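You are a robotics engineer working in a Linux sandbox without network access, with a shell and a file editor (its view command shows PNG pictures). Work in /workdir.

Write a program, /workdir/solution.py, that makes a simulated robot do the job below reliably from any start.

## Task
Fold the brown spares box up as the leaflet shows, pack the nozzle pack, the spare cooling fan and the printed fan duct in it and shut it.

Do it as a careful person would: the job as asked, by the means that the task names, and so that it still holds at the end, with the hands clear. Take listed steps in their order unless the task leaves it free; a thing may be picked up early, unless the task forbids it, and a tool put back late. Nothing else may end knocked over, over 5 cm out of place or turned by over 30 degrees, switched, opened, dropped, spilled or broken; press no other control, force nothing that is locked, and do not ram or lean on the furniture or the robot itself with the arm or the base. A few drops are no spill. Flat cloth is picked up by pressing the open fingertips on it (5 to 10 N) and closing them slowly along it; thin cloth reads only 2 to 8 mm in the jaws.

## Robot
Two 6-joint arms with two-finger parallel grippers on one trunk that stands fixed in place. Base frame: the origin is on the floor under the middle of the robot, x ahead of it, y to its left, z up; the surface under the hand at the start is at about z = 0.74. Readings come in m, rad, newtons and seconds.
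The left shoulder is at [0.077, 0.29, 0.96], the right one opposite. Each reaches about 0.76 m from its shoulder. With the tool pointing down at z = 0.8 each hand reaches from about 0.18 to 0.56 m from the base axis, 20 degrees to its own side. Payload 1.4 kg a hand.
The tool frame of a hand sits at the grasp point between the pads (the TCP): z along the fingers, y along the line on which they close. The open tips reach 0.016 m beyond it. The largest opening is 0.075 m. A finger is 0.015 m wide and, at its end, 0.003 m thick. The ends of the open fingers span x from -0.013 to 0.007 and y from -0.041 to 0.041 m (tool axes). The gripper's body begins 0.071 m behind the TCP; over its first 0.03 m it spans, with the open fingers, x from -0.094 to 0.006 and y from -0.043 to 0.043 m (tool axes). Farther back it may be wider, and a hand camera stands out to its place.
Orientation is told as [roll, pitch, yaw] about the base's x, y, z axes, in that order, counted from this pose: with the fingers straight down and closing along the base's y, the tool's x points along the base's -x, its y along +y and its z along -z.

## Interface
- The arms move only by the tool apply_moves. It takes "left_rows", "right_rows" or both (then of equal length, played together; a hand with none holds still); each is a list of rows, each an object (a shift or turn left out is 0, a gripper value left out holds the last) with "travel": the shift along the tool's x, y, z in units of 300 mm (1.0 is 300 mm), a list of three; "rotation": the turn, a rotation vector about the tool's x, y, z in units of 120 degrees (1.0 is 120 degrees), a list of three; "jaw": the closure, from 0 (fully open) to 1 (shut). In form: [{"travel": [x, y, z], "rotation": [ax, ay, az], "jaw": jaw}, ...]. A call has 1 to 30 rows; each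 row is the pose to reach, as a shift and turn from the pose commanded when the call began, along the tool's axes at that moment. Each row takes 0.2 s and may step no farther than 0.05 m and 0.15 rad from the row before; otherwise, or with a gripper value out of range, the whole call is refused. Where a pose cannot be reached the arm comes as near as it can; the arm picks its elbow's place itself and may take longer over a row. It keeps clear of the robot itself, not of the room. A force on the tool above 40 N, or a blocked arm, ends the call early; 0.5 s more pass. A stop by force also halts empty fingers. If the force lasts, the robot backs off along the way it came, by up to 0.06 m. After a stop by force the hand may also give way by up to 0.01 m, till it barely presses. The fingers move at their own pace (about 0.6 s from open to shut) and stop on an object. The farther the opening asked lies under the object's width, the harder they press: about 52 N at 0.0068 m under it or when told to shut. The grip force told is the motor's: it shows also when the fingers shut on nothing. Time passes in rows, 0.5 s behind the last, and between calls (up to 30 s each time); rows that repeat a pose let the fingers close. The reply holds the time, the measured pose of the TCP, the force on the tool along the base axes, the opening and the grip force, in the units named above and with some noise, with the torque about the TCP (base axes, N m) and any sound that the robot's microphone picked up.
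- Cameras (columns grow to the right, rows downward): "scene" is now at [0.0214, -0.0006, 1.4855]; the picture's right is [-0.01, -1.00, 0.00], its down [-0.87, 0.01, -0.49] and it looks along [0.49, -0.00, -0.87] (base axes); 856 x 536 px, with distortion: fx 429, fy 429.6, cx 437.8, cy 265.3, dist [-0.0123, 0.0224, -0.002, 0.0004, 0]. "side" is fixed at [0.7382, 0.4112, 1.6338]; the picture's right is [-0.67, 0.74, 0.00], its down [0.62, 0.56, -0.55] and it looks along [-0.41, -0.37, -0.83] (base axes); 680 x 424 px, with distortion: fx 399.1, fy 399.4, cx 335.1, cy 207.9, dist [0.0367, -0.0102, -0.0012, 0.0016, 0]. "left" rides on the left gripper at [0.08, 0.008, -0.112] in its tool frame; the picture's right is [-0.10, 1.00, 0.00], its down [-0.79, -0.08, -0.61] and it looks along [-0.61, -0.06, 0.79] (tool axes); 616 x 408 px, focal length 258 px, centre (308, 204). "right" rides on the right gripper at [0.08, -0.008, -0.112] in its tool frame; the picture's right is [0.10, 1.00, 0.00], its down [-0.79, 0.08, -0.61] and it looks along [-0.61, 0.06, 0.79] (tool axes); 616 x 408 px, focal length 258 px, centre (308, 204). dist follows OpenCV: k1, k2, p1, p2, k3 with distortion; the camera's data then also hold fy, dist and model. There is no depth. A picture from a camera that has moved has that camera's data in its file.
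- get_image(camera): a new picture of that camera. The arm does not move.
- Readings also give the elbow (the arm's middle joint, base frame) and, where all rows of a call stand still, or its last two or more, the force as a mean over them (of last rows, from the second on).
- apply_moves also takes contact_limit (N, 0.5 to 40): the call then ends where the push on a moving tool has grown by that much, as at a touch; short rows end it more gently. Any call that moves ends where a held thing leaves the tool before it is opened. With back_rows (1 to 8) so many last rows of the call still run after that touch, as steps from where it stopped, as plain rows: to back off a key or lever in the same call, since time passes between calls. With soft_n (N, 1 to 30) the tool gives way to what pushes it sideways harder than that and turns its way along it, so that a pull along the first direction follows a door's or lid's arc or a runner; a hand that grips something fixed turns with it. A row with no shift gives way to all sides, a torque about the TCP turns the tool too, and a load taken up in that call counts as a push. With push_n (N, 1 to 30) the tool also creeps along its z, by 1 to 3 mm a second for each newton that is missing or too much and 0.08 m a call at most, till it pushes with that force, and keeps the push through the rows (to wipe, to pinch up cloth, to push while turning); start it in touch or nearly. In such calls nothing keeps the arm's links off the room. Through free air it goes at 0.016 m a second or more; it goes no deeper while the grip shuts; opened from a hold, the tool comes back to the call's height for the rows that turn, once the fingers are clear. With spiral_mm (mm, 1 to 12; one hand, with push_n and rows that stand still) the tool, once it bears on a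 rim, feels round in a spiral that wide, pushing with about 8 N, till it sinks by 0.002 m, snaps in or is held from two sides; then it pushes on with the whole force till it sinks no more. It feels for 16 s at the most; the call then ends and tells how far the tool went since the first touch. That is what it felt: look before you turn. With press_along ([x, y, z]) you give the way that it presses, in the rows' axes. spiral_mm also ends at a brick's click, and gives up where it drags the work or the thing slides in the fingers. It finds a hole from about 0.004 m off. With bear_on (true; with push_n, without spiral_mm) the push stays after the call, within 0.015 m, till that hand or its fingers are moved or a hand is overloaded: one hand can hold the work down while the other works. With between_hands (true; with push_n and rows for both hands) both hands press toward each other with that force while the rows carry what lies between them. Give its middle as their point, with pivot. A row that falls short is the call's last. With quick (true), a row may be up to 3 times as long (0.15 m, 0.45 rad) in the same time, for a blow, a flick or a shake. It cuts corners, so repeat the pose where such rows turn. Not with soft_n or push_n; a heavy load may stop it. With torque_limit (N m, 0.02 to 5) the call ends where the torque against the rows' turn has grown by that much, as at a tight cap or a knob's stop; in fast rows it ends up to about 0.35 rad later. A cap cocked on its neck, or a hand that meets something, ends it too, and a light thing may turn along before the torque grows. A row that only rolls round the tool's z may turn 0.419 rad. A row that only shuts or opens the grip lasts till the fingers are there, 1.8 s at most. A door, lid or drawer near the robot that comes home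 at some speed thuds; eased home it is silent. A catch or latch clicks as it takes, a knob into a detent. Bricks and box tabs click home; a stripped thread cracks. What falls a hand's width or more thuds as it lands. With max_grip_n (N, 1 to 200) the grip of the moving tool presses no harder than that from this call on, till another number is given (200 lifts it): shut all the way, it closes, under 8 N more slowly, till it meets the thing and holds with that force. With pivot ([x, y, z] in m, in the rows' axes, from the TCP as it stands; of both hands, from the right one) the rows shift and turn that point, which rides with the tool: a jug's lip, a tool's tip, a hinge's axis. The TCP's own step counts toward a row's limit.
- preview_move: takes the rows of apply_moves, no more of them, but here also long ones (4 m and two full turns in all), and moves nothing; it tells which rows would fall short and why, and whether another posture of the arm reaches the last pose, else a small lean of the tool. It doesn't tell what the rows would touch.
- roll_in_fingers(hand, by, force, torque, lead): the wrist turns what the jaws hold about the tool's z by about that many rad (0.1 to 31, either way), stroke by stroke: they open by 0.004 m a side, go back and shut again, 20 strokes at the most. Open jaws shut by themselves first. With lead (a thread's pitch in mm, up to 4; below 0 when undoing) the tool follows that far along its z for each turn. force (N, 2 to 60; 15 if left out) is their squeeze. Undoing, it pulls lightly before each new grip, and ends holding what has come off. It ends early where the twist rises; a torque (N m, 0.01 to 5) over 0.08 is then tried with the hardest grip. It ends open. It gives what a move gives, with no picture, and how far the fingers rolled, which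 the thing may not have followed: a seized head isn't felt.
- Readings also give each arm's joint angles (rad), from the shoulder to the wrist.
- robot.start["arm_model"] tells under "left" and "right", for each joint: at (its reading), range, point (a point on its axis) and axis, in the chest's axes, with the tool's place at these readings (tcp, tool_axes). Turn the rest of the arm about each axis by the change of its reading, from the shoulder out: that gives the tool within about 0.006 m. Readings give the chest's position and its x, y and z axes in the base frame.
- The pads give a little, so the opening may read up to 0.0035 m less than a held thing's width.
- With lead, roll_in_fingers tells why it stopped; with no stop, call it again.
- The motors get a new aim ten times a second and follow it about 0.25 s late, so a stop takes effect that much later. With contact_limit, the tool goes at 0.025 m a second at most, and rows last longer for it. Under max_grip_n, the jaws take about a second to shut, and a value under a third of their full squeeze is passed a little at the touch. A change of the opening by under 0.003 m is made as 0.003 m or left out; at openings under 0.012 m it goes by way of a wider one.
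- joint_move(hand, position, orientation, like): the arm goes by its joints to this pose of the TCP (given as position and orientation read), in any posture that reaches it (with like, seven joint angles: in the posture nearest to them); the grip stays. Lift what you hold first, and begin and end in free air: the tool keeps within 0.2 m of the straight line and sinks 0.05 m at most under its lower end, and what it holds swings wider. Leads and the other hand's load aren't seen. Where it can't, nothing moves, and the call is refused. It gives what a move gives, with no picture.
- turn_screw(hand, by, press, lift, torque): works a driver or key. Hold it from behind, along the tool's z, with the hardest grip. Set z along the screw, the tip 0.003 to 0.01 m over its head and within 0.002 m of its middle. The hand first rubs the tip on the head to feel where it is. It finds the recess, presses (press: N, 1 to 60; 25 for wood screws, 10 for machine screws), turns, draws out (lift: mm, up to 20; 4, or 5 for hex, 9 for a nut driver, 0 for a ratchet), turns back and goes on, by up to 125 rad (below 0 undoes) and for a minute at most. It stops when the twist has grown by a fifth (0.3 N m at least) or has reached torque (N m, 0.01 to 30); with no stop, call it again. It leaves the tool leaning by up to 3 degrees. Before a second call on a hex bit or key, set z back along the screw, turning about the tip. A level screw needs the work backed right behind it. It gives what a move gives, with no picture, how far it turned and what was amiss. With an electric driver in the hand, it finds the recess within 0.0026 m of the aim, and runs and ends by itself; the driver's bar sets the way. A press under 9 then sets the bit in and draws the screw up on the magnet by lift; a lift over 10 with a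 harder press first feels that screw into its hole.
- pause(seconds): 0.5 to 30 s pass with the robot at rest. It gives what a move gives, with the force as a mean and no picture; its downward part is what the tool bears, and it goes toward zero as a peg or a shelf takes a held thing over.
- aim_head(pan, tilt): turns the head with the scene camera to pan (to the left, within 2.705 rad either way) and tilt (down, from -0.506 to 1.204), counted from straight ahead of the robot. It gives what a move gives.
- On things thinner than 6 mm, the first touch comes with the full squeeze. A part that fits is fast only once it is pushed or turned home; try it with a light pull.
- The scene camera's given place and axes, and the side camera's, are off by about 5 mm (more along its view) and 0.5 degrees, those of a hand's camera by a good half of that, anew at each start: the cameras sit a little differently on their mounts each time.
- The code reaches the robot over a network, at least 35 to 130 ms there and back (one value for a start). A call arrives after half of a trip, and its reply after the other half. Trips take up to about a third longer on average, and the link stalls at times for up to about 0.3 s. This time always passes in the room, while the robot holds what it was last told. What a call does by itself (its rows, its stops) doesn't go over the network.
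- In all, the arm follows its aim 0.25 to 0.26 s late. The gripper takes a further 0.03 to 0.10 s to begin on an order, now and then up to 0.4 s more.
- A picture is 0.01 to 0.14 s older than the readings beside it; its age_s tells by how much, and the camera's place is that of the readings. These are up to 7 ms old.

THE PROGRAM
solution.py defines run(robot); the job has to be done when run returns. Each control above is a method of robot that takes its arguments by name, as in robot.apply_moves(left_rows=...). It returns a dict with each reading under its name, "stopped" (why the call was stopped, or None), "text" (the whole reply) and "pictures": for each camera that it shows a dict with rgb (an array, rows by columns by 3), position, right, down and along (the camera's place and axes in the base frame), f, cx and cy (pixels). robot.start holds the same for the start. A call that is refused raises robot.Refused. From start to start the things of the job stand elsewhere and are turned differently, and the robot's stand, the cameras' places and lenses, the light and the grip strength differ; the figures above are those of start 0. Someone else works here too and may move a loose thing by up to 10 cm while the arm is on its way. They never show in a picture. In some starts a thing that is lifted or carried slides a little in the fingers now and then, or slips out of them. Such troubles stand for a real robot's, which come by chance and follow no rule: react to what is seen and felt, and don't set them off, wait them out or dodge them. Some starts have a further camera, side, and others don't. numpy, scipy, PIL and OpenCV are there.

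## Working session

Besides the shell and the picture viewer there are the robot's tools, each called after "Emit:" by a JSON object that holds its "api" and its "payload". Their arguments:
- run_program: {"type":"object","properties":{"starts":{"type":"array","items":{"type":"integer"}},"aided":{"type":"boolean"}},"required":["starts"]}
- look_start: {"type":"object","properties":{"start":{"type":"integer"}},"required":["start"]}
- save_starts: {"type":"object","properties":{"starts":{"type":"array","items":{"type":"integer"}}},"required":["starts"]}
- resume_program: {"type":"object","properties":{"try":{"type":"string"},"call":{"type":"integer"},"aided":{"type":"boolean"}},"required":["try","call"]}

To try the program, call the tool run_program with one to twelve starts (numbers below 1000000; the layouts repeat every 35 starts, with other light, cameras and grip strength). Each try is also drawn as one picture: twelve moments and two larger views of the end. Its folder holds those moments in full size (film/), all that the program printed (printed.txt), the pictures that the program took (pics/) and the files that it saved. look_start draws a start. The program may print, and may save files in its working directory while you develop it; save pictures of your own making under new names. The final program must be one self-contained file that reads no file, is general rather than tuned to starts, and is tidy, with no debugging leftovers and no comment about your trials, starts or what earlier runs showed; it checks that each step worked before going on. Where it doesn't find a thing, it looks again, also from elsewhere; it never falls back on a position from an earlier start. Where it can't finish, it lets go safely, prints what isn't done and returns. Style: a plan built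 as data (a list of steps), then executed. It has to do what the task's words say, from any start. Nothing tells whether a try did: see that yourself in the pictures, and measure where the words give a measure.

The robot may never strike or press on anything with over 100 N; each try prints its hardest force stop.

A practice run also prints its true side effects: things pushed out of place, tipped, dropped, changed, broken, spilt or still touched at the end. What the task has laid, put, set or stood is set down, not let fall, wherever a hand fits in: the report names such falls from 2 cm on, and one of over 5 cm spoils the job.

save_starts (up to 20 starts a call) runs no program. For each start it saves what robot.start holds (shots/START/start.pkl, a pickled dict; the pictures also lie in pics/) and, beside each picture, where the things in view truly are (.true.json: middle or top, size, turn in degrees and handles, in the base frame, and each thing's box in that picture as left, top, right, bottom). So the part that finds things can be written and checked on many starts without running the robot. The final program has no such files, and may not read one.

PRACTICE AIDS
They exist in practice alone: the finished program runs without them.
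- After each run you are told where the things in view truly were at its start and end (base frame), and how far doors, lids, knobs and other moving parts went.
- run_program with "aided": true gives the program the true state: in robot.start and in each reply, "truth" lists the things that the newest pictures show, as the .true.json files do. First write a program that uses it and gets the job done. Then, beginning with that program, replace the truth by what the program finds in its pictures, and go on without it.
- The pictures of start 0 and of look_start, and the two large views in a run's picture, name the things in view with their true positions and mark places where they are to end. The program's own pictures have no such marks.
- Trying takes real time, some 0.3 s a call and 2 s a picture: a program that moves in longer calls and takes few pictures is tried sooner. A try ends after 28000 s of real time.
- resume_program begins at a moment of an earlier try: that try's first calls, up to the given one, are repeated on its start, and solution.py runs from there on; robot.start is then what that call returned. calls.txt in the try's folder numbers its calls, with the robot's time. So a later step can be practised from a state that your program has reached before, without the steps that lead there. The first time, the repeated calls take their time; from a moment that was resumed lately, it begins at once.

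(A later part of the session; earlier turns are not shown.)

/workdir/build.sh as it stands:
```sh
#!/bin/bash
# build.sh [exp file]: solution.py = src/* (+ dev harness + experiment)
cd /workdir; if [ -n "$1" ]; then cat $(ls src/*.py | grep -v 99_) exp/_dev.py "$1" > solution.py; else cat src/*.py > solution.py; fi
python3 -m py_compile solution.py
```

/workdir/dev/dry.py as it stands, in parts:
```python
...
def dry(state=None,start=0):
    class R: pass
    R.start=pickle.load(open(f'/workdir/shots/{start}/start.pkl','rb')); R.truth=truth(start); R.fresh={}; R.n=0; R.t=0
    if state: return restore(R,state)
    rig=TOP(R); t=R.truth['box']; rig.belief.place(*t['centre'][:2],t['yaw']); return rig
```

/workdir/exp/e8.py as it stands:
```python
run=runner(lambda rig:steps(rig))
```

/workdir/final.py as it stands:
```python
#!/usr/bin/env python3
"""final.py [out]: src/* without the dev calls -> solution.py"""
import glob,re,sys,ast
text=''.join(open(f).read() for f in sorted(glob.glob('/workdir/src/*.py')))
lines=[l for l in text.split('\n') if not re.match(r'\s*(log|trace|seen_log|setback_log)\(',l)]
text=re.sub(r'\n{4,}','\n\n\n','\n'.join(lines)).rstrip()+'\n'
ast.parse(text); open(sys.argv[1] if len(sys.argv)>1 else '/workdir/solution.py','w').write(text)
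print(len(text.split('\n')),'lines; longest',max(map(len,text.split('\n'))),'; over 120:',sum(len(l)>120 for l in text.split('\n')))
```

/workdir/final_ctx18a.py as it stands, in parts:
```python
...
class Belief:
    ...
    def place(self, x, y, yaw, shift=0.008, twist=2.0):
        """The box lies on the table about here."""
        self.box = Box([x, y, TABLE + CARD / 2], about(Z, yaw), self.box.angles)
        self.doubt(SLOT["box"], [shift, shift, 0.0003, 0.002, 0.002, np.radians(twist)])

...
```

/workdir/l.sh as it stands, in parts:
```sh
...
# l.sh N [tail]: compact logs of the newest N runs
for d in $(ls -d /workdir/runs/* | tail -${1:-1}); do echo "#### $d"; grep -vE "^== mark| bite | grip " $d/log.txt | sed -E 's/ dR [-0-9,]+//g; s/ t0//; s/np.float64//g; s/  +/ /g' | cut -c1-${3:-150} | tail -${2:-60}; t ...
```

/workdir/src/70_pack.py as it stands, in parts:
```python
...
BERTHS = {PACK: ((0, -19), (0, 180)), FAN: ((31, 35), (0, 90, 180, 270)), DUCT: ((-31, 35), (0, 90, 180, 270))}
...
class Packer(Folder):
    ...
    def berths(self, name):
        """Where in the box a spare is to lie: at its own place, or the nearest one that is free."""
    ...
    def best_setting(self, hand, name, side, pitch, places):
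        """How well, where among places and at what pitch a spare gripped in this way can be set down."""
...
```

Emit:
{"api": "run_program", "payload": {"starts": [281,282,286,290,287], "aided": true}}

```text
start 281: the program ran to its end; ended at 1447 s after 501 calls; force stops 0; side effects: none; picture: runs/119_start281/film.png
truly, at the start (base frame, m): brown spares box middle [0.401, 0.177, 0.741], turned 36.0 degrees; nozzle pack middle [0.455, -0.187, 0.758], turned 83.0 degrees; brown spares box inside top [0.4, 0.178, 0.743], turned 36.0 degrees; spare cooling fan middle [0.624, -0.209, 0.759], turned 83.0 degrees; printed fan duct middle [0.539, -0.198, 0.759], turned 83.0 degrees; brown spares box left side middle [0.311, 0.112, 0.741], turned to 0.0 degrees (shut 90.0, open 0.0); brown spares box left back ear middle [0.256, 0.187, 0.741], turned to 0.0 degrees (shut 90.0, open 0.0); brown spares box left front ear middle [0.367, 0.035, 0.741], turned to -0.0 degrees (shut 90.0, open 0.0); brown spares box back wall middle [0.346, 0.253, 0.741], turned to -0.0 degrees (shut 90.0, open 0.0); brown spares box front wall middle [0.456, 0.101, 0.741], turned to -0.0 degrees (shut 90.0, open 0.0); brown spares box wall top middle [0.472, 0.079, 0.741], turned to -0.0 degrees (shut 90.0, open 0.0); brown spares box left lid wing middle [0.211, 0.268, 0.741], turned to 0.0 degrees (shut 90.0, open 0.0); brown spares box inner wall middle [0.488, 0.056, 0.741], turned to -0.0 degrees (shut 90.0, open 0.0); brown spares box lid middle [0.294, 0.324, 0.741], turned to -0.0 degrees (shut 90.0, open 0.0); brown spares box right side middle [0.491, 0.242, 0.741], turned to -0.0 degrees (shut 90.0, open 0.0); brown spares box right back ear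 middle [0.436, 0.318, 0.741], turned to 0.0 degrees (shut 90.0, open 0.0)
truly, at the end (base frame, m): brown spares box middle [0.403, 0.141, 0.741], turned 0.0 degrees; nozzle pack middle [0.399, 0.129, 0.752], turned 176.0 degrees; brown spares box inside top [0.403, 0.143, 0.743], turned 0.0 degrees; spare cooling fan middle [0.437, 0.167, 0.753], turned 179.0 degrees; printed fan duct middle [0.369, 0.179, 0.753], turned 90.0 degrees; brown spares box left back ear middle [0.344, 0.206, 0.766], turned to 90.5 degrees (shut 90.0, open 0.0); brown spares box back wall middle [0.403, 0.211, 0.766], turned to 87.7 degrees (shut 90.0, open 0.0); brown spares box right back ear middle [0.462, 0.207, 0.766], turned to 90.1 degrees (shut 90.0, open 0.0); brown spares box lid middle [0.403, 0.148, 0.787], turned to 95.2 degrees (shut 90.0, open 0.0); brown spares box left lid wing middle [0.324, 0.145, 0.769], turned to 98.1 degrees (shut 90.0, open 0.0); brown spares box left side middle [0.317, 0.14, 0.766], turned to 89.8 degrees (shut 90.0, open 0.0); brown spares box right lid wing middle [0.482, 0.146, 0.769], turned to 99.9 degrees (shut 90.0, open 0.0); spares order board middle [0.551, -0.198, 0.744], turned 83.0 degrees
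truly, parts that move: brown spares box left side turns from 90 (shut) to 0 (open) degrees: 0 at the start, 0 to 142.8 on the way, 89.8 at the end; brown spares box left back ear turns from 90 (shut) to 0 (open) degrees: 0 at the start, -18 to 154.4 on the way, 90.5 at the end; brown spares box left front ear turns from 90 (shut) to 0 (open) degrees: -0 at the start, -18 to 154.4 on the way, 89.6 at the end; brown spares box back wall turns from 90 (shut) to 0 (open) degrees: -0 at the start, -1.2 to 90.6 on the way, 87.7 at the end; brown spares box front wall turns from 90 (shut) to 0 (open) degrees: -0 at the start, -0.6 to 90.7 on the way, 89.4 at the end; brown spares box wall top turns from 90 (shut) to 0 (open) degrees: -0 at the start, -1.5 to 90.1 on the way, 88 at the end; brown spares box left lid wing turns from 90 (shut) to 0 (open) degrees: 0 at the start, 0 to 165.2 on the way, 98.1 at the end; brown spares box inner wall turns from 90 (shut) to 0 (open) degrees: -0 at the start, -0 to 154.8 on the way, 91.4 at the end

start 282: the program ran to its end; ended at 2864 s after 925 calls; force stops 0; side effects: none; picture: runs/119_start282/film.png
truly, at the start (base frame, m): brown spares box middle [0.508, 0.158, 0.741], turned 13.0 degrees; nozzle pack middle [0.513, -0.148, 0.758], turned 64.0 degrees; brown spares box inside top [0.507, 0.16, 0.743], turned 13.0 degrees; spare cooling fan middle [0.665, -0.223, 0.759], turned 64.0 degrees; printed fan duct middle [0.589, -0.186, 0.759], turned 64.0 degrees; brown spares box left side middle [0.399, 0.134, 0.741], turned to -0.0 degrees (shut 90.0, open 0.0); brown spares box left back ear middle [0.379, 0.225, 0.741], turned to 0.0 degrees (shut 90.0, open 0.0); brown spares box left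 front ear middle [0.42, 0.041, 0.741], turned to -0.0 degrees (shut 90.0, open 0.0); brown spares box left lid wing middle [0.369, 0.317, 0.741], turned to 0.0 degrees (shut 90.0, open 0.0); brown spares box back wall middle [0.487, 0.25, 0.741], turned to -0.0 degrees (shut 90.0, open 0.0); brown spares box front wall middle [0.528, 0.067, 0.741], turned to -0.0 degrees (shut 90.0, open 0.0); brown spares box wall top middle [0.534, 0.039, 0.741], turned to -0.0 degrees (shut 90.0, open 0.0); brown spares box inner wall middle [0.54, 0.013, 0.741], turned to -0.0 degrees (shut 90.0, open 0.0); brown spares box lid middle [0.468, 0.336, 0.741], turned to 0.0 degrees (shut 90.0, open 0.0); brown spares box right side middle [0.616, 0.182, 0.741], turned to -0.0 degrees (shut 90.0, open 0.0); brown spares box right back ear middle [0.596, 0.273, 0.741], turned to 0.0 degrees (shut 90.0, open 0.0)
truly, at the end (base frame, m): brown spares box middle [0.444, 0.145, 0.741], turned 4.0 degrees; nozzle pack middle [0.451, -0.401, 0.749], turned -15.0 degrees; brown spares box inside top [0.444, 0.147, 0.743], turned 4.0 degrees; spare cooling fan middle [0.666, -0.223, 0.759], turned 64.0 degrees; printed fan duct middle [0.589, -0.186, 0.759], turned 64.0 degrees; brown spares box lid flap middle [0.435, 0.289, 0.91], turned to 61.2 degrees (shut 90.0, open 0.0); spares order board middle [0.594, -0.188, 0.744], turned 64.0 degrees; brown spares box left lid wing middle [0.358, 0.254, 0.846], turned to 99.9 degrees (shut 90.0, open 0.0); brown spares box lid middle [0.436, 0.274, 0.836], turned to 17.7 degrees (shut 90.0, open 0.0); brown spares box right lid wing middle [0.516, 0.264, 0.846], turned to 99.9 degrees (shut 90.0, open 0.0); brown spares box back wall middle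 [0.439, 0.231, 0.76], turned to 47.5 degrees (shut 90.0, open 0.0); brown spares box left back ear middle [0.381, 0.206, 0.766], turned to 91.7 degrees (shut 90.0, open 0.0); brown spares box right back ear middle [0.499, 0.213, 0.766], turned to 91.5 degrees (shut 90.0, open 0.0); brown spares box left side middle [0.357, 0.14, 0.766], turned to 89.2 degrees (shut 90.0, open 0.0)
truly, parts that move: brown spares box left side turns from 90 (shut) to 0 (open) degrees: -0 at the start, -0 to 141.5 on the way, 89.2 at the end; brown spares box left back ear turns from 90 (shut) to 0 (open) degrees: 0 at the start, -12.5 to 154.8 on the way, 91.7 at the end; brown spares box left front ear turns from 90 (shut) to 0 (open) degrees: -0 at the start, -12.5 to 150.2 on the way, 89.6 at the end; brown spares box left lid wing turns from 90 (shut) to 0 (open) degrees: 0 at the start, 0 to 167.3 on the way, 99.9 at the end; brown spares box back wall turns from 90 (shut) to 0 (open) degrees: -0 at the start, -0.7 to 90.6 on the way, 47.5 at the end; brown spares box front wall turns from 90 (shut) to 0 (open) degrees: -0 at the start, -0.2 to 90.6 on the way, 89.4 at the end; brown spares box wall top turns from 90 (shut) to 0 (open) degrees: -0 at the start, -0.2 to 90.8 on the way, 89.3 at the end; brown spares box inner wall turns from 90 (shut) to 0 (open) degrees: -0 at the start, -0 to 140.7 on the way, 89.9 at the end
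pack the nozzle pack: the nozzle pack is not in the box
pack the nozzle pack: the nozzle pack is not in the box
pack the nozzle pack: the nozzle pack is not in the box
pack the nozzle pack: the nozzle pack is not in the box
pack the nozzle pack: the fingers have missed the nozzle pack
pack the nozzle pack: the nozzle pack is not in the box

start 286: the program ran to its end; ended at 1881 s after 629 calls; force stops 0; side effects: none; picture: runs/119_start286/film.png
truly, at the start (base frame, m): brown spares box middle [0.509, 0.134, 0.741], turned 7.0 degrees; nozzle pack middle [0.643, -0.327, 0.758], turned 151.0 degrees; brown spares box inside top [0.509, 0.135, 0.743], turned 7.0 degrees; spare cooling fan middle [0.726, -0.178, 0.759], turned 151.0 degrees; printed fan duct middle [0.684, -0.253, 0.759], turned 151.0 degrees; brown spares box left front ear middle [0.411, 0.026, 0.741], turned to -0.0 degrees (shut 90.0, open 0.0); brown spares box left side middle [0.399, 0.12, 0.741], turned to -0.0 degrees (shut 90.0, open 0.0); brown spares box left back ear middle [0.388, 0.213, 0.741], turned to 0.0 degrees (shut 90.0, open 0.0); brown spares box front wall middle [0.521, 0.041, 0.741], turned to -0.0 degrees (shut 90.0, open 0.0); brown spares box wall top middle [0.524, 0.013, 0.741], turned to -0.0 degrees (shut 90.0, open 0.0); brown spares box inner wall middle [0.528, -0.014, 0.741], turned to 0.0 degrees (shut 90.0, open 0.0); brown spares box left lid wing middle [0.387, 0.305, 0.741], turned to 0.0 degrees (shut 90.0, open 0.0); brown spares box back wall middle [0.498, 0.227, 0.741], turned to -0.0 degrees (shut 90.0, open 0.0); brown spares box lid middle [0.487, 0.315, 0.741], turned to -0.0 degrees (shut 90.0, open 0.0); brown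 spares box right front ear middle [0.631, 0.053, 0.741], turned to -0.0 degrees (shut 90.0, open 0.0); brown spares box right side middle [0.62, 0.147, 0.741], turned to -0.0 degrees (shut 90.0, open 0.0)
truly, at the end (base frame, m): brown spares box middle [0.45, 0.146, 0.741], turned 0.0 degrees; nozzle pack middle [0.448, 0.117, 0.752], turned 179.0 degrees; brown spares box inside top [0.45, 0.148, 0.743], turned 0.0 degrees; spare cooling fan middle [0.484, 0.184, 0.753], turned -93.0 degrees; printed fan duct middle [0.421, 0.169, 0.753], turned -180.0 degrees; brown spares box left back ear middle [0.391, 0.212, 0.766], turned to 89.5 degrees (shut 90.0, open 0.0); brown spares box back wall middle [0.45, 0.216, 0.766], turned to 87.6 degrees (shut 90.0, open 0.0); brown spares box right back ear middle [0.509, 0.211, 0.766], turned to 89.4 degrees (shut 90.0, open 0.0); brown spares box left lid wing middle [0.37, 0.151, 0.769], turned to 98.7 degrees (shut 90.0, open 0.0); brown spares box left side middle [0.363, 0.147, 0.766], turned to 89.7 degrees (shut 90.0, open 0.0); brown spares box lid middle [0.45, 0.153, 0.787], turned to 95.0 degrees (shut 90.0, open 0.0)
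truly, parts that move: brown spares box left front ear turns from 90 (shut) to 0 (open) degrees: -0 at the start, -15.2 to 154.2 on the way, 89.6 at the end; brown spares box left side turns from 90 (shut) to 0 (open) degrees: -0 at the start, -0 to 141.7 on the way, 89.7 at the end; brown spares box left back ear turns from 90 (shut) to 0 (open) degrees: 0 at the start, -15.2 to 154.1 on the way, 89.5 at the end; brown spares box front wall turns from 90 (shut) to 0 (open) degrees: -0 at the start, -0.2 to 92.3 on the way, 89.4 at the end; brown spares box wall top turns from 90 (shut) to 0 (open) degrees: -0 at the start, -0 to 89.7 on the way, 87.5 at the end; brown spares box inner wall turns from 90 (shut) to 0 (open) degrees: 0 at the start, 0 to 155 on the way, 91.7 at the end; brown spares box left lid wing turns from 90 (shut) to 0 (open) degrees: 0 at the start, 0 to 166.2 on the way, 98.7 at the end; brown spares box back wall turns from 90 (shut) to 0 (open) degrees: -0 at the start, -0.9 to 90.6 on the way, 87.6 at the end
pack the nozzle pack: the nozzle pack is not in the box
pack the fan duct: the fingers have missed the fan duct

start 290: the program ran to its end; ended at 1615 s after 546 calls; force stops 0; side effects: none; picture: runs/119_start290/film.png
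truly, at the start (base frame, m): brown spares box middle [0.447, 0.241, 0.741], turned 3.0 degrees; nozzle pack middle [0.376, -0.058, 0.758], turned 1.0 degrees; brown spares box inside top [0.447, 0.242, 0.743], turned 3.0 degrees; spare cooling fan middle [0.381, -0.228, 0.759], turned 1.0 degrees; printed fan duct middle [0.378, -0.143, 0.759], turned 1.0 degrees; spares order board middle [0.379, -0.148, 0.744], turned 1.0 degrees; brown spares box left front ear middle [0.342, 0.139, 0.741], turned to -0.0 degrees (shut 90.0, open 0.0); brown spares box left side middle [0.336, 0.234, 0.741], turned to -0.0 degrees (shut 90.0, open 0.0); brown spares box wall top middle [0.454, 0.119, 0.741], turned to -0.0 degrees (shut 90.0, open 0.0); brown spares box front wall middle [0.452, 0.147, 0.741], turned to -0.0 degrees (shut 90.0, open 0.0); brown spares box inner wall middle [0.456, 0.092, 0.741], turned to 0.0 degrees (shut 90.0, open 0.0); brown spares box left back ear middle [0.33, 0.327, 0.741], turned to 0.0 degrees (shut 90.0, open 0.0); brown spares box right front ear middle [0.563, 0.153, 0.741], turned to -0.0 degrees (shut 90.0, open 0.0); brown spares box back wall middle [0.441, 0.334, 0.741], turned to -0.0 degrees (shut 90.0, open 0.0); brown spares box right side middle [0.558, 0.247, 0.741], turned to -0.0 degrees (shut 90.0, open 0.0); brown spares box left lid wing middle [0.335, 0.42, 0.741], turned to 0.0 degrees (shut 90.0, open 0.0)
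truly, at the end (base frame, m): brown spares box middle [0.395, 0.152, 0.741], turned 2.0 degrees; nozzle pack middle [0.394, 0.126, 0.752], turned -3.0 degrees; brown spares box inside top [0.395, 0.154, 0.743], turned 2.0 degrees; spare cooling fan middle [0.427, 0.187, 0.753], turned 92.0 degrees; printed fan duct middle [0.363, 0.182, 0.753], turned 93.0 degrees; brown spares box left back ear middle [0.333, 0.216, 0.766], turned to 89.4 degrees (shut 90.0, open 0.0); brown spares box back wall middle [0.392, 0.222, 0.766], turned to 87.6 degrees (shut 90.0, open 0.0); brown spares box right back ear middle [0.451, 0.22, 0.766], turned to 89.4 degrees (shut 90.0, open 0.0); brown spares box lid middle [0.395, 0.159, 0.787], turned to 95.3 degrees (shut 90.0, open 0.0); brown spares box left lid wing middle [0.315, 0.154, 0.769], turned to 98.0 degrees (shut 90.0, open 0.0); brown spares box left side middle [0.308, 0.149, 0.766], turned to 89.8 degrees (shut 90.0, open 0.0); spares order board middle [0.379, -0.148, 0.744], turned 1.0 degrees; brown spares box right lid wing middle [0.473, 0.16, 0.769], turned to 100.4 degrees (shut 90.0, open 0.0); box leaflet middle [0.696, 0.319, 0.873], turned -88.0 degrees; brown spares box right side middle [0.481, 0.155, 0.766], turned to 89.8 degrees (shut 90.0, open 0.0)
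truly, parts that move: brown spares box left front ear turns from 90 (shut) to 0 (open) degrees: -0 at the start, -15.6 to 155 on the way, 89.6 at the end; brown spares box left side turns from 90 (shut) to 0 (open) degrees: -0 at the start, -0 to 142 on the way, 89.8 at the end; brown spares box wall top turns from 90 (shut) to 0 (open) degrees: -0 at the start, -0.1 to 90.2 on the way, 88.3 at the end; brown spares box front wall turns from 90 (shut) to 0 (open) degrees: -0 at the start, -0.2 to 90.7 on the way, 89.4 at the end; brown spares box inner wall turns from 90 (shut) to 0 (open) degrees: 0 at the start, 0 to 154.9 on the way, 91 at the end; brown spares box left back ear turns from 90 (shut) to 0 (open) degrees: 0 at the start, -15.6 to 154.3 on the way, 89.4 at the end; brown spares box right front ear turns from 90 (shut) to 0 (open) degrees: -0 at the start, -27.8 to 153.9 on the way, 89.6 at the end; brown spares box back wall turns from 90 (shut) to 0 (open) degrees: -0 at the start, -1.3 to 90.6 on the way, 87.6 at the end

start 287: the program ran to its end; ended at 1532 s after 521 calls; force stops 0; side effects: none; picture: runs/119_start287/film.png
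truly, at the start (base frame, m): brown spares box middle [0.405, 0.113, 0.741], turned -5.0 degrees; nozzle pack middle [0.621, -0.165, 0.758], turned -86.0 degrees; brown spares box inside top [0.406, 0.114, 0.743], turned -5.0 degrees; spare cooling fan middle [0.451, -0.176, 0.759], turned -86.0 degrees; printed fan duct middle [0.536, -0.171, 0.759], turned -86.0 degrees; brown spares box left front ear middle [0.287, 0.027, 0.741], turned to -0.0 degrees (shut 90.0, open 0.0); brown spares box left side middle [0.295, 0.121, 0.741], turned to -0.0 degrees (shut 90.0, open 0.0); brown spares box inner wall middle [0.394, -0.036, 0.741], turned to 0.0 degrees (shut 90.0, open 0.0); spares order board middle [0.531, -0.171, 0.744], turned -86.0 degrees; brown spares box wall top middle [0.396, -0.009, 0.741], turned to -0.0 degrees (shut 90.0, open 0.0); brown spares box front wall middle [0.398, 0.019, 0.741], turned to -0.0 degrees (shut 90.0, open 0.0); brown spares box left back ear middle [0.302, 0.214, 0.741], turned to 0.0 degrees (shut 90.0, open 0.0); brown spares box back wall middle [0.413, 0.206, 0.741], turned to -0.0 degrees (shut 90.0, open 0.0); brown spares box right front ear middle [0.509, 0.009, 0.741], turned to -0.0 degrees (shut 90.0, open 0.0); brown spares box left lid wing middle [0.32, 0.305, 0.741], turned to 0.0 degrees (shut 90.0, open 0.0); brown spares box right side middle [0.516, 0.104, 0.741], turned to -0.0 degrees (shut 90.0, open 0.0)
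truly, at the end (base frame, m): brown spares box middle [0.389, 0.141, 0.741], turned 3.0 degrees; nozzle pack middle [0.39, 0.123, 0.752], turned 4.0 degrees; brown spares box inside top [0.389, 0.143, 0.743], turned 3.0 degrees; spare cooling fan middle [0.42, 0.173, 0.753], turned 3.0 degrees; printed fan duct middle [0.359, 0.175, 0.753], turned -86.0 degrees; brown spares box back wall middle [0.385, 0.211, 0.766], turned to 87.6 degrees (shut 90.0, open 0.0); brown spares box left back ear middle [0.327, 0.203, 0.766], turned to 89.6 degrees (shut 90.0, open 0.0); brown spares box right back ear middle [0.444, 0.211, 0.766], turned to 89.4 degrees (shut 90.0, open 0.0); brown spares box lid middle [0.389, 0.148, 0.788], turned to 94.9 degrees (shut 90.0, open 0.0); brown spares box left lid wing middle [0.31, 0.141, 0.769], turned to 97.9 degrees (shut 90.0, open 0.0); brown spares box left side middle [0.303, 0.136, 0.766], turned to 89.8 degrees (shut 90.0, open 0.0); yellow towel middle [0.675, 0.639, 0.765], its own corners [[0.705, 0.739, 0.748], [0.605, 0.658, 0.741], [0.649, 0.518, 0.743], [0.724, 0.686, 0.755]], 20% lying open; brown spares box right lid wing middle [0.468, 0.151, 0.769], turned to 100.2 degrees (shut 90.0, open 0.0); brown spares box right side middle [0.476, 0.146, 0.766], turned to 89.8 degrees (shut 90.0, open 0.0); spares order board middle [0.532, -0.171, 0.744], turned -86.0 degrees
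truly, parts that move: brown spares box left front ear turns from 90 (shut) to 0 (open) degrees: -0 at the start, -16.3 to 154.3 on the way, 89.6 at the end; brown spares box left side turns from 90 (shut) to 0 (open) degrees: -0 at the start, -0 to 141.8 on the way, 89.8 at the end; brown spares box inner wall turns from 90 (shut) to 0 (open) degrees: 0 at the start, 0 to 155 on the way, 91.7 at the end; brown spares box wall top turns from 90 (shut) to 0 (open) degrees: -0 at the start, -0.2 to 89.2 on the way, 87.5 at the end; brown spares box front wall turns from 90 (shut) to 0 (open) degrees: -0 at the start, -0.2 to 90.6 on the way, 89.4 at the end; brown spares box left back ear turns from 90 (shut) to 0 (open) degrees: 0 at the start, -16.3 to 154.5 on the way, 89.6 at the end; brown spares box back wall turns from 90 (shut) to 0 (open) degrees: -0 at the start, -1.2 to 90.6 on the way, 87.6 at the end; brown spares box right front ear turns from 90 (shut) to 0 (open) degrees: -0 at the start, -26.7 to 154.2 on the way, 89.6 at the end
```

```bash
cd /workdir && for s in 281 286 287 290; do echo "== $s"; sed -n '/-- 26 pack/,/-- 27 pack/p' runs/119_start$s/log.txt | grep -E "spare nozzle|nudged|pin |pinned|move " | sed -E 's/ dR [-0-9,]+//g; s/np.float64//g; s/([0-9]\.[0-9])[0-9]{5,}/\1/g; s/  +/ /g' | cut -c1-100 | tail -9; done; echo == 282; sed -n '/-- 26 pack/,$p' runs/119_start282/log.txt | grep -E "move " | head -4
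./build.sh exp/e8.py
cat > tmp/reach.py <<'E'
import sys; sys.path.insert(0,'dev')
from dry import *
rig=dry('119_start286:25',start=6); sol.log=lambda *a:None
b=rig.box
def ways(name):
    pl=rig.berths(name)
    return sum(bool(rig.best_setting('right',name,s,p,pl)[0]) for s in (0,90) for p in (-15,-30,-45,-52))
t=time.time()
for yaw in (-3,5):
  for x in (0.44,0.455,0.47,0.485):
    row=[]
    for y in (0.13,0.145,0.16,0.175):
        rig.belief.place(x,y,yaw); row.append(''.join(str(ways(n)) for n in BERTHS))
    print(yaw,x,row)
print((time.time()-t)/96,'s each')
E
python3 tmp/reach.py
```

```text
== 281
 move nozzle pack 1.320,270.000,-30.000,0.000,0.000
 spare nozzle pack 0.66 459,-186,749 80
 spare nozzle pack 0.78 418,152,740 8
 pin (((6.1), (10.0), (19.4)), 0, 0, 0) 0.7
420 pinned l:5,12,21 e -1,2,2 F 2,-0,8 g0/41 | box -3,0,-0 y0 t0 
421 nudged l:0,-12,22 e 0,-2,2 F -1,3,6 g0/42 | box -3,0,-0 y0 t0 
 spare nozzle pack 0.78 413,131,740 4
== 286
 spare nozzle pack 0.83 460,163,740 0
 pin (((3.8), (19.2), (19.4)), 0, 0, 0) 0.7
510 pinned l:4,21,20 e 0,2,1 F -1,-0,4 g0/0 | box -4,-1,-0 y1 t0 
511 nudged l:-1,-7,19 e -1,-6,0 F -8,4,4 g0/1 | box -4,-1,-0 y1 t0 
 spare nozzle pack 0.82 457,137,740 0
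 pin (((-1.0), (-4.6), (19.4)), 0, 0, 0) 0.7
521 pinned l:-1,-3,20 e -0,2,1 F -6,2,6 g0/34 | box -4,-0,-0 y0 t0 
522 nudged l:3,-23,21 e 3,-4,1 F -2,1,4 g0/34 | box -4,-0,-0 y0 t0 
 spare nozzle pack 0.71 460,120,740 4
== 287
 move nozzle pack 1.320,270.000,-30.000,0.000,0.000
 spare nozzle pack 0.86 619,-174,749 96
 spare nozzle pack 0.84 395,143,740 8
 pin (((1.8), (5.0), (19.4)), 0, 0, 0) 0.7
440 pinned l:-0,3,21 e -2,-2,1 F -1,1,6 g0/37 | box 4,6,-0 y1 t0 
441 nudged l:1,-20,21 e 1,-5,2 F 5,-1,3 g0/38 | box 4,6,-0 y1 t0 
 spare nozzle pack 0.85 399,123,740 8
== 290
 spare nozzle pack 0.83 404,157,740 0
 pin (((1.3), (13.6), (19.4)), 0, 0, 0) 0.7
461 pinned l:1,14,20 e -1,0,1 F 4,-3,5 g0/45 | box -6,6,-1 y0 t0 
462 nudged l:1,-12,20 e 0,-6,1 F -2,1,2 g0/46 | box -6,6,-1 y0 t0 
 spare nozzle pack 0.81 403,136,740 176
 pin (((1.4), (-9.9), (19.4)), 0, 0, 0) 0.7
472 pinned l:0,-11,21 e -1,-1,2 F -1,0,6 g0/41 | box -5,6,-1 y0 t0 
473 nudged l:-1,-22,21 e -1,-3,1 F -3,3,5 g0/42 | box -5,6,-1 y0 t0 
 spare nozzle pack 0.73 407,125,740 0
== 282
  move nozzle pack 1.320,270.000,-30.000,0.000,0.000
  move nozzle pack 1.325,270.000,-30.000,0.000,0.000
  move nozzle pack 1.325,270.000,-30.000,0.000,0.000
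  move nozzle pack 1.325,270.000,-30.000,0.000,0.000
-3 0.44 ['646', '646', '645', '544']
-3 0.455 ['646', '645', '544', '524']
-3 0.47 ['645', '544', '524', '424']
-3 0.485 ['644', '524', '424', '204']
5 0.44 ['646', '646', '645', '624']
5 0.455 ['646', '645', '624', '424']
5 0.47 ['645', '624', '424', '304']
5 0.485 ['524', '404', '304', '304']
0.332700918118159 s each
```

```bash
cd /workdir && ./final.py && python3 tmp/unused.py; cp solution.py final_ctx18b.py; cp -r src src_ctx18b; grep -n -E "open\(|pickle|truth|log\(|trace\(" solution.py; diff final_ctx18a.py solution.py | wc -l
```

```text
2473 lines; longest 120 ; over 120: 0
def run 2465
undefined set()
41
```

Emit:
{"api": "run_program", "payload": {"starts": [293,294,295,296,297,298,299,300,301,302,303,304]}}

```text
start 293: the program ran to its end; ended at 1536 s after 511 calls; force stops 0; side effects: none; picture: runs/120_start293/film.png
truly, at the start (base frame, m): brown spares box middle [0.393, 0.241, 0.741], turned -25.0 degrees; nozzle pack middle [0.499, -0.198, 0.758], turned 173.0 degrees; brown spares box inside top [0.393, 0.242, 0.743], turned -25.0 degrees; spare cooling fan middle [0.521, -0.029, 0.759], turned 173.0 degrees; printed fan duct middle [0.51, -0.113, 0.759], turned 173.0 degrees; brown spares box wall top middle [0.341, 0.131, 0.741], turned to -0.0 degrees (shut 90.0, open 0.0); brown spares box front wall middle [0.353, 0.156, 0.741], turned to -0.0 degrees (shut 90.0, open 0.0); brown spares box inner wall middle [0.33, 0.106, 0.741], turned to 0.0 degrees (shut 90.0, open 0.0); brown spares box left front ear middle [0.252, 0.202, 0.741], turned to -0.0 degrees (shut 90.0, open 0.0); brown spares box left side middle [0.292, 0.288, 0.741], turned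 to -0.0 degrees (shut 90.0, open 0.0); brown spares box right front ear middle [0.453, 0.108, 0.741], turned to -0.0 degrees (shut 90.0, open 0.0); brown spares box right side middle [0.493, 0.194, 0.741], turned to -0.0 degrees (shut 90.0, open 0.0); brown spares box back wall middle [0.432, 0.326, 0.741], turned to -0.0 degrees (shut 90.0, open 0.0); brown spares box left back ear middle [0.332, 0.372, 0.741], turned to 0.0 degrees (shut 90.0, open 0.0); brown spares box right back ear middle [0.533, 0.278, 0.741], turned to 0.0 degrees (shut 90.0, open 0.0); brown spares box lid middle [0.47, 0.406, 0.741], turned to -0.0 degrees (shut 90.0, open 0.0)
truly, at the end (base frame, m): brown spares box middle [0.397, 0.145, 0.741], turned 2.0 degrees; nozzle pack middle [0.397, 0.118, 0.752], turned -178.0 degrees; brown spares box inside top [0.397, 0.146, 0.743], turned 2.0 degrees; spare cooling fan middle [0.429, 0.18, 0.753], turned -89.0 degrees; printed fan duct middle [0.367, 0.169, 0.753], turned -177.0 degrees; brown spares box left back ear middle [0.336, 0.208, 0.766], turned to 89.7 degrees (shut 90.0, open 0.0); brown spares box back wall middle [0.394, 0.215, 0.766], turned to 87.7 degrees (shut 90.0, open 0.0); brown spares box right back ear middle [0.454, 0.213, 0.766], turned to 89.7 degrees (shut 90.0, open 0.0); brown spares box lid middle [0.397, 0.152, 0.787], turned to 95.3 degrees (shut 90.0, open 0.0); brown spares box left lid wing middle [0.317, 0.147, 0.769], turned to 98.5 degrees (shut 90.0, open 0.0); brown spares box left side middle [0.31, 0.142, 0.766], turned to 89.8 degrees (shut 90.0, open 0.0); brown spares box right lid wing middle [0.476, 0.152, 0.769], turned to 99.5 degrees (shut 90.0, open 0.0); brown spares box right side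 middle [0.483, 0.148, 0.766], turned to 89.8 degrees (shut 90.0, open 0.0); box leaflet middle [0.714, 0.324, 0.873], turned -83.0 degrees
truly, parts that move: brown spares box wall top turns from 90 (shut) to 0 (open) degrees: -0 at the start, -3.8 to 89.9 on the way, 86.8 at the end; brown spares box front wall turns from 90 (shut) to 0 (open) degrees: -0 at the start, -1.9 to 90.7 on the way, 89.4 at the end; brown spares box inner wall turns from 90 (shut) to 0 (open) degrees: 0 at the start, 0 to 155 on the way, 92.7 at the end; brown spares box left front ear turns from 90 (shut) to 0 (open) degrees: -0 at the start, -27.9 to 154.1 on the way, 89.6 at the end; brown spares box left side turns from 90 (shut) to 0 (open) degrees: -0 at the start, -0 to 148.4 on the way, 89.8 at the end; brown spares box right front ear turns from 90 (shut) to 0 (open) degrees: -0 at the start, -21.7 to 153.9 on the way, 89.6 at the end; brown spares box right side turns from 90 (shut) to 0 (open) degrees: -0 at the start, -0 to 145.7 on the way, 89.8 at the end; brown spares box back wall turns from 90 (shut) to 0 (open) degrees: -0 at the start, -1.6 to 90.6 on the way, 87.7 at the end
The box is folded, packed and shut.

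start 294: the program ran to its end; ended at 1622 s after 540 calls; force stops 0; side effects: none; picture: runs/120_start294/film.png
truly, at the start (base frame, m): brown spares box middle [0.494, 0.179, 0.741], turned -2.0 degrees; nozzle pack middle [0.726, -0.103, 0.758], turned -86.0 degrees; brown spares box inside top [0.494, 0.181, 0.743], turned -2.0 degrees; spare cooling fan middle [0.556, -0.114, 0.759], turned -86.0 degrees; printed fan duct middle [0.641, -0.109, 0.759], turned -86.0 degrees; brown spares box left side middle [0.383, 0.184, 0.741], turned to -0.0 degrees (shut 90.0, open 0.0); brown spares box left back ear middle [0.387, 0.277, 0.741], turned to 0.0 degrees (shut 90.0, open 0.0); brown spares box left front ear middle [0.379, 0.089, 0.741], turned to -0.0 degrees (shut 90.0, open 0.0); brown spares box left lid wing middle [0.401, 0.368, 0.741], turned to 0.0 degrees (shut 90.0, open 0.0); brown spares box back wall middle [0.498, 0.273, 0.741], turned to -0.0 degrees (shut 90.0, open 0.0); brown spares box front wall middle [0.49, 0.086, 0.741], turned to -0.0 degrees (shut 90.0, open 0.0); brown spares box wall top middle [0.489, 0.058, 0.741], turned to -0.0 degrees (shut 90.0, open 0.0); brown spares box lid middle [0.501, 0.361, 0.741], turned to -0.0 degrees (shut 90.0, open 0.0); brown spares box inner wall middle [0.488, 0.03, 0.741], turned to 0.0 degrees (shut 90.0, open 0.0); brown spares box right side middle [0.605, 0.175, 0.741], turned to -0.0 degrees (shut 90.0, open 0.0); brown spares box right back ear middle [0.608, 0.268, 0.741], turned to 0.0 degrees (shut 90.0, open 0.0)
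truly, at the end (base frame, m): brown spares box middle [0.447, 0.143, 0.741], turned 2.0 degrees; nozzle pack middle [0.448, 0.124, 0.752], turned 2.0 degrees; brown spares box inside top [0.447, 0.145, 0.743], turned 2.0 degrees; spare cooling fan middle [0.479, 0.181, 0.753], turned 1.0 degrees; printed fan duct middle [0.416, 0.175, 0.753], turned 2.0 degrees; brown spares box left back ear middle [0.386, 0.207, 0.766], turned to 89.5 degrees (shut 90.0, open 0.0); brown spares box back wall middle [0.444, 0.213, 0.766], turned to 87.7 degrees (shut 90.0, open 0.0); brown spares box right back ear middle [0.504, 0.211, 0.766], turned to 89.7 degrees (shut 90.0, open 0.0); brown spares box left lid wing middle [0.368, 0.145, 0.769], turned to 99.2 degrees (shut 90.0, open 0.0); brown spares box lid middle [0.447, 0.15, 0.787], turned to 95.3 degrees (shut 90.0, open 0.0); brown spares box left side middle [0.361, 0.14, 0.766], turned to 90.1 degrees (shut 90.0, open 0.0)
truly, parts that move: brown spares box left side turns from 90 (shut) to 0 (open) degrees: -0 at the start, -0 to 156.6 on the way, 90.1 at the end; brown spares box left back ear turns from 90 (shut) to 0 (open) degrees: 0 at the start, -64.6 to 154.4 on the way, 89.5 at the end; brown spares box left front ear turns from 90 (shut) to 0 (open) degrees: -0 at the start, -64.6 to 152.2 on the way, 89.6 at the end; brown spares box left lid wing turns from 90 (shut) to 0 (open) degrees: 0 at the start, 0 to 167 on the way, 99.2 at the end; brown spares box back wall turns from 90 (shut) to 0 (open) degrees: -0 at the start, -1.8 to 90.6 on the way, 87.7 at the end; brown spares box front wall turns from 90 (shut) to 0 (open) degrees: -0 at the start, -0.1 to 90.8 on the way, 89.4 at the end; brown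 spares box wall top turns from 90 (shut) to 0 (open) degrees: -0 at the start, -0 to 93.9 on the way, 91.5 at the end; brown spares box lid turns from 90 (shut) to 0 (open) degrees: -0 at the start, -0 to 95.3 on the way, 95.3 at the end
The box is folded, packed and shut.

start 295: the program ran to its end; ended at 1846 s after 603 calls; force stops 0; side effects: none; picture: runs/120_start295/film.png
truly, at the start (base frame, m): brown spares box middle [0.494, 0.175, 0.741], turned -11.0 degrees; nozzle pack middle [0.537, -0.115, 0.758], turned 73.0 degrees; brown spares box inside top [0.494, 0.176, 0.743], turned -11.0 degrees; spare cooling fan middle [0.699, -0.166, 0.759], turned 73.0 degrees; printed fan duct middle [0.618, -0.141, 0.759], turned 73.0 degrees; brown spares box left side middle [0.385, 0.195, 0.741], turned to -0.0 degrees (shut 90.0, open 0.0); brown spares box left front ear middle [0.367, 0.102, 0.741], turned to -0.0 degrees (shut 90.0, open 0.0); brown spares box left back ear middle [0.402, 0.287, 0.741], turned to 0.0 degrees (shut 90.0, open 0.0); brown spares box front wall middle [0.476, 0.082, 0.741], turned to -0.0 degrees (shut 90.0, open 0.0); brown spares box wall top middle [0.471, 0.055, 0.741], turned to -0.0 degrees (shut 90.0, open 0.0); brown spares box inner wall middle [0.466, 0.028, 0.741], turned to 0.0 degrees (shut 90.0, open 0.0); brown spares box back wall middle [0.512, 0.267, 0.741], turned to -0.0 degrees (shut 90.0, open 0.0); brown spares box left lid wing middle [0.43, 0.375, 0.741], turned to 0.0 degrees (shut 90.0, open 0.0); brown spares box right side middle [0.603, 0.154, 0.741], turned to -0.0 degrees (shut 90.0, open 0.0); brown spares box right front ear middle [0.585, 0.061, 0.741],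 turned to -0.0 degrees (shut 90.0, open 0.0); brown spares box lid middle [0.528, 0.354, 0.741], turned to -0.0 degrees (shut 90.0, open 0.0)
truly, at the end (base frame, m): brown spares box middle [0.449, 0.137, 0.741], turned -2.0 degrees; nozzle pack middle [0.449, 0.111, 0.752], turned 175.0 degrees; brown spares box inside top [0.449, 0.138, 0.743], turned -2.0 degrees; spare cooling fan middle [0.485, 0.172, 0.753], turned 177.0 degrees; printed fan duct middle [0.42, 0.18, 0.753], turned 177.0 degrees; brown spares box left back ear middle [0.393, 0.205, 0.766], turned to 89.6 degrees (shut 90.0, open 0.0); brown spares box back wall middle [0.452, 0.207, 0.766], turned to 87.7 degrees (shut 90.0, open 0.0); brown spares box right back ear middle [0.511, 0.2, 0.766], turned to 89.6 degrees (shut 90.0, open 0.0); brown spares box left lid wing middle [0.37, 0.145, 0.769], turned to 97.7 degrees (shut 90.0, open 0.0); brown spares box left side middle [0.363, 0.14, 0.766], turned to 89.8 degrees (shut 90.0, open 0.0); brown spares box lid middle [0.45, 0.144, 0.787], turned to 95.3 degrees (shut 90.0, open 0.0)
truly, parts that move: brown spares box left side turns from 90 (shut) to 0 (open) degrees: -0 at the start, -0 to 144.2 on the way, 89.8 at the end; brown spares box left front ear turns from 90 (shut) to 0 (open) degrees: -0 at the start, -16.8 to 150.7 on the way, 89.6 at the end; brown spares box left back ear turns from 90 (shut) to 0 (open) degrees: 0 at the start, -17 to 154.7 on the way, 89.6 at the end; brown spares box front wall turns from 90 (shut) to 0 (open) degrees: -0 at the start, -1.8 to 90.6 on the way, 89.4 at the end; brown spares box wall top turns from 90 (shut) to 0 (open) degrees: -0 at the start, -0.1 to 87.9 on the way, 86.8 at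 the end; brown spares box inner wall turns from 90 (shut) to 0 (open) degrees: 0 at the start, 0 to 154.8 on the way, 92.4 at the end; brown spares box back wall turns from 90 (shut) to 0 (open) degrees: -0 at the start, -1.5 to 90.6 on the way, 87.7 at the end; brown spares box left lid wing turns from 90 (shut) to 0 (open) degrees: 0 at the start, 0 to 165 on the way, 97.7 at the end
raise the far side: the box is not as it was thought to be
The box is folded, packed and shut.

start 296: the program ran to its end; ended at 1504 s after 509 calls; force stops 0; side effects: none; picture: runs/120_start296/film.png
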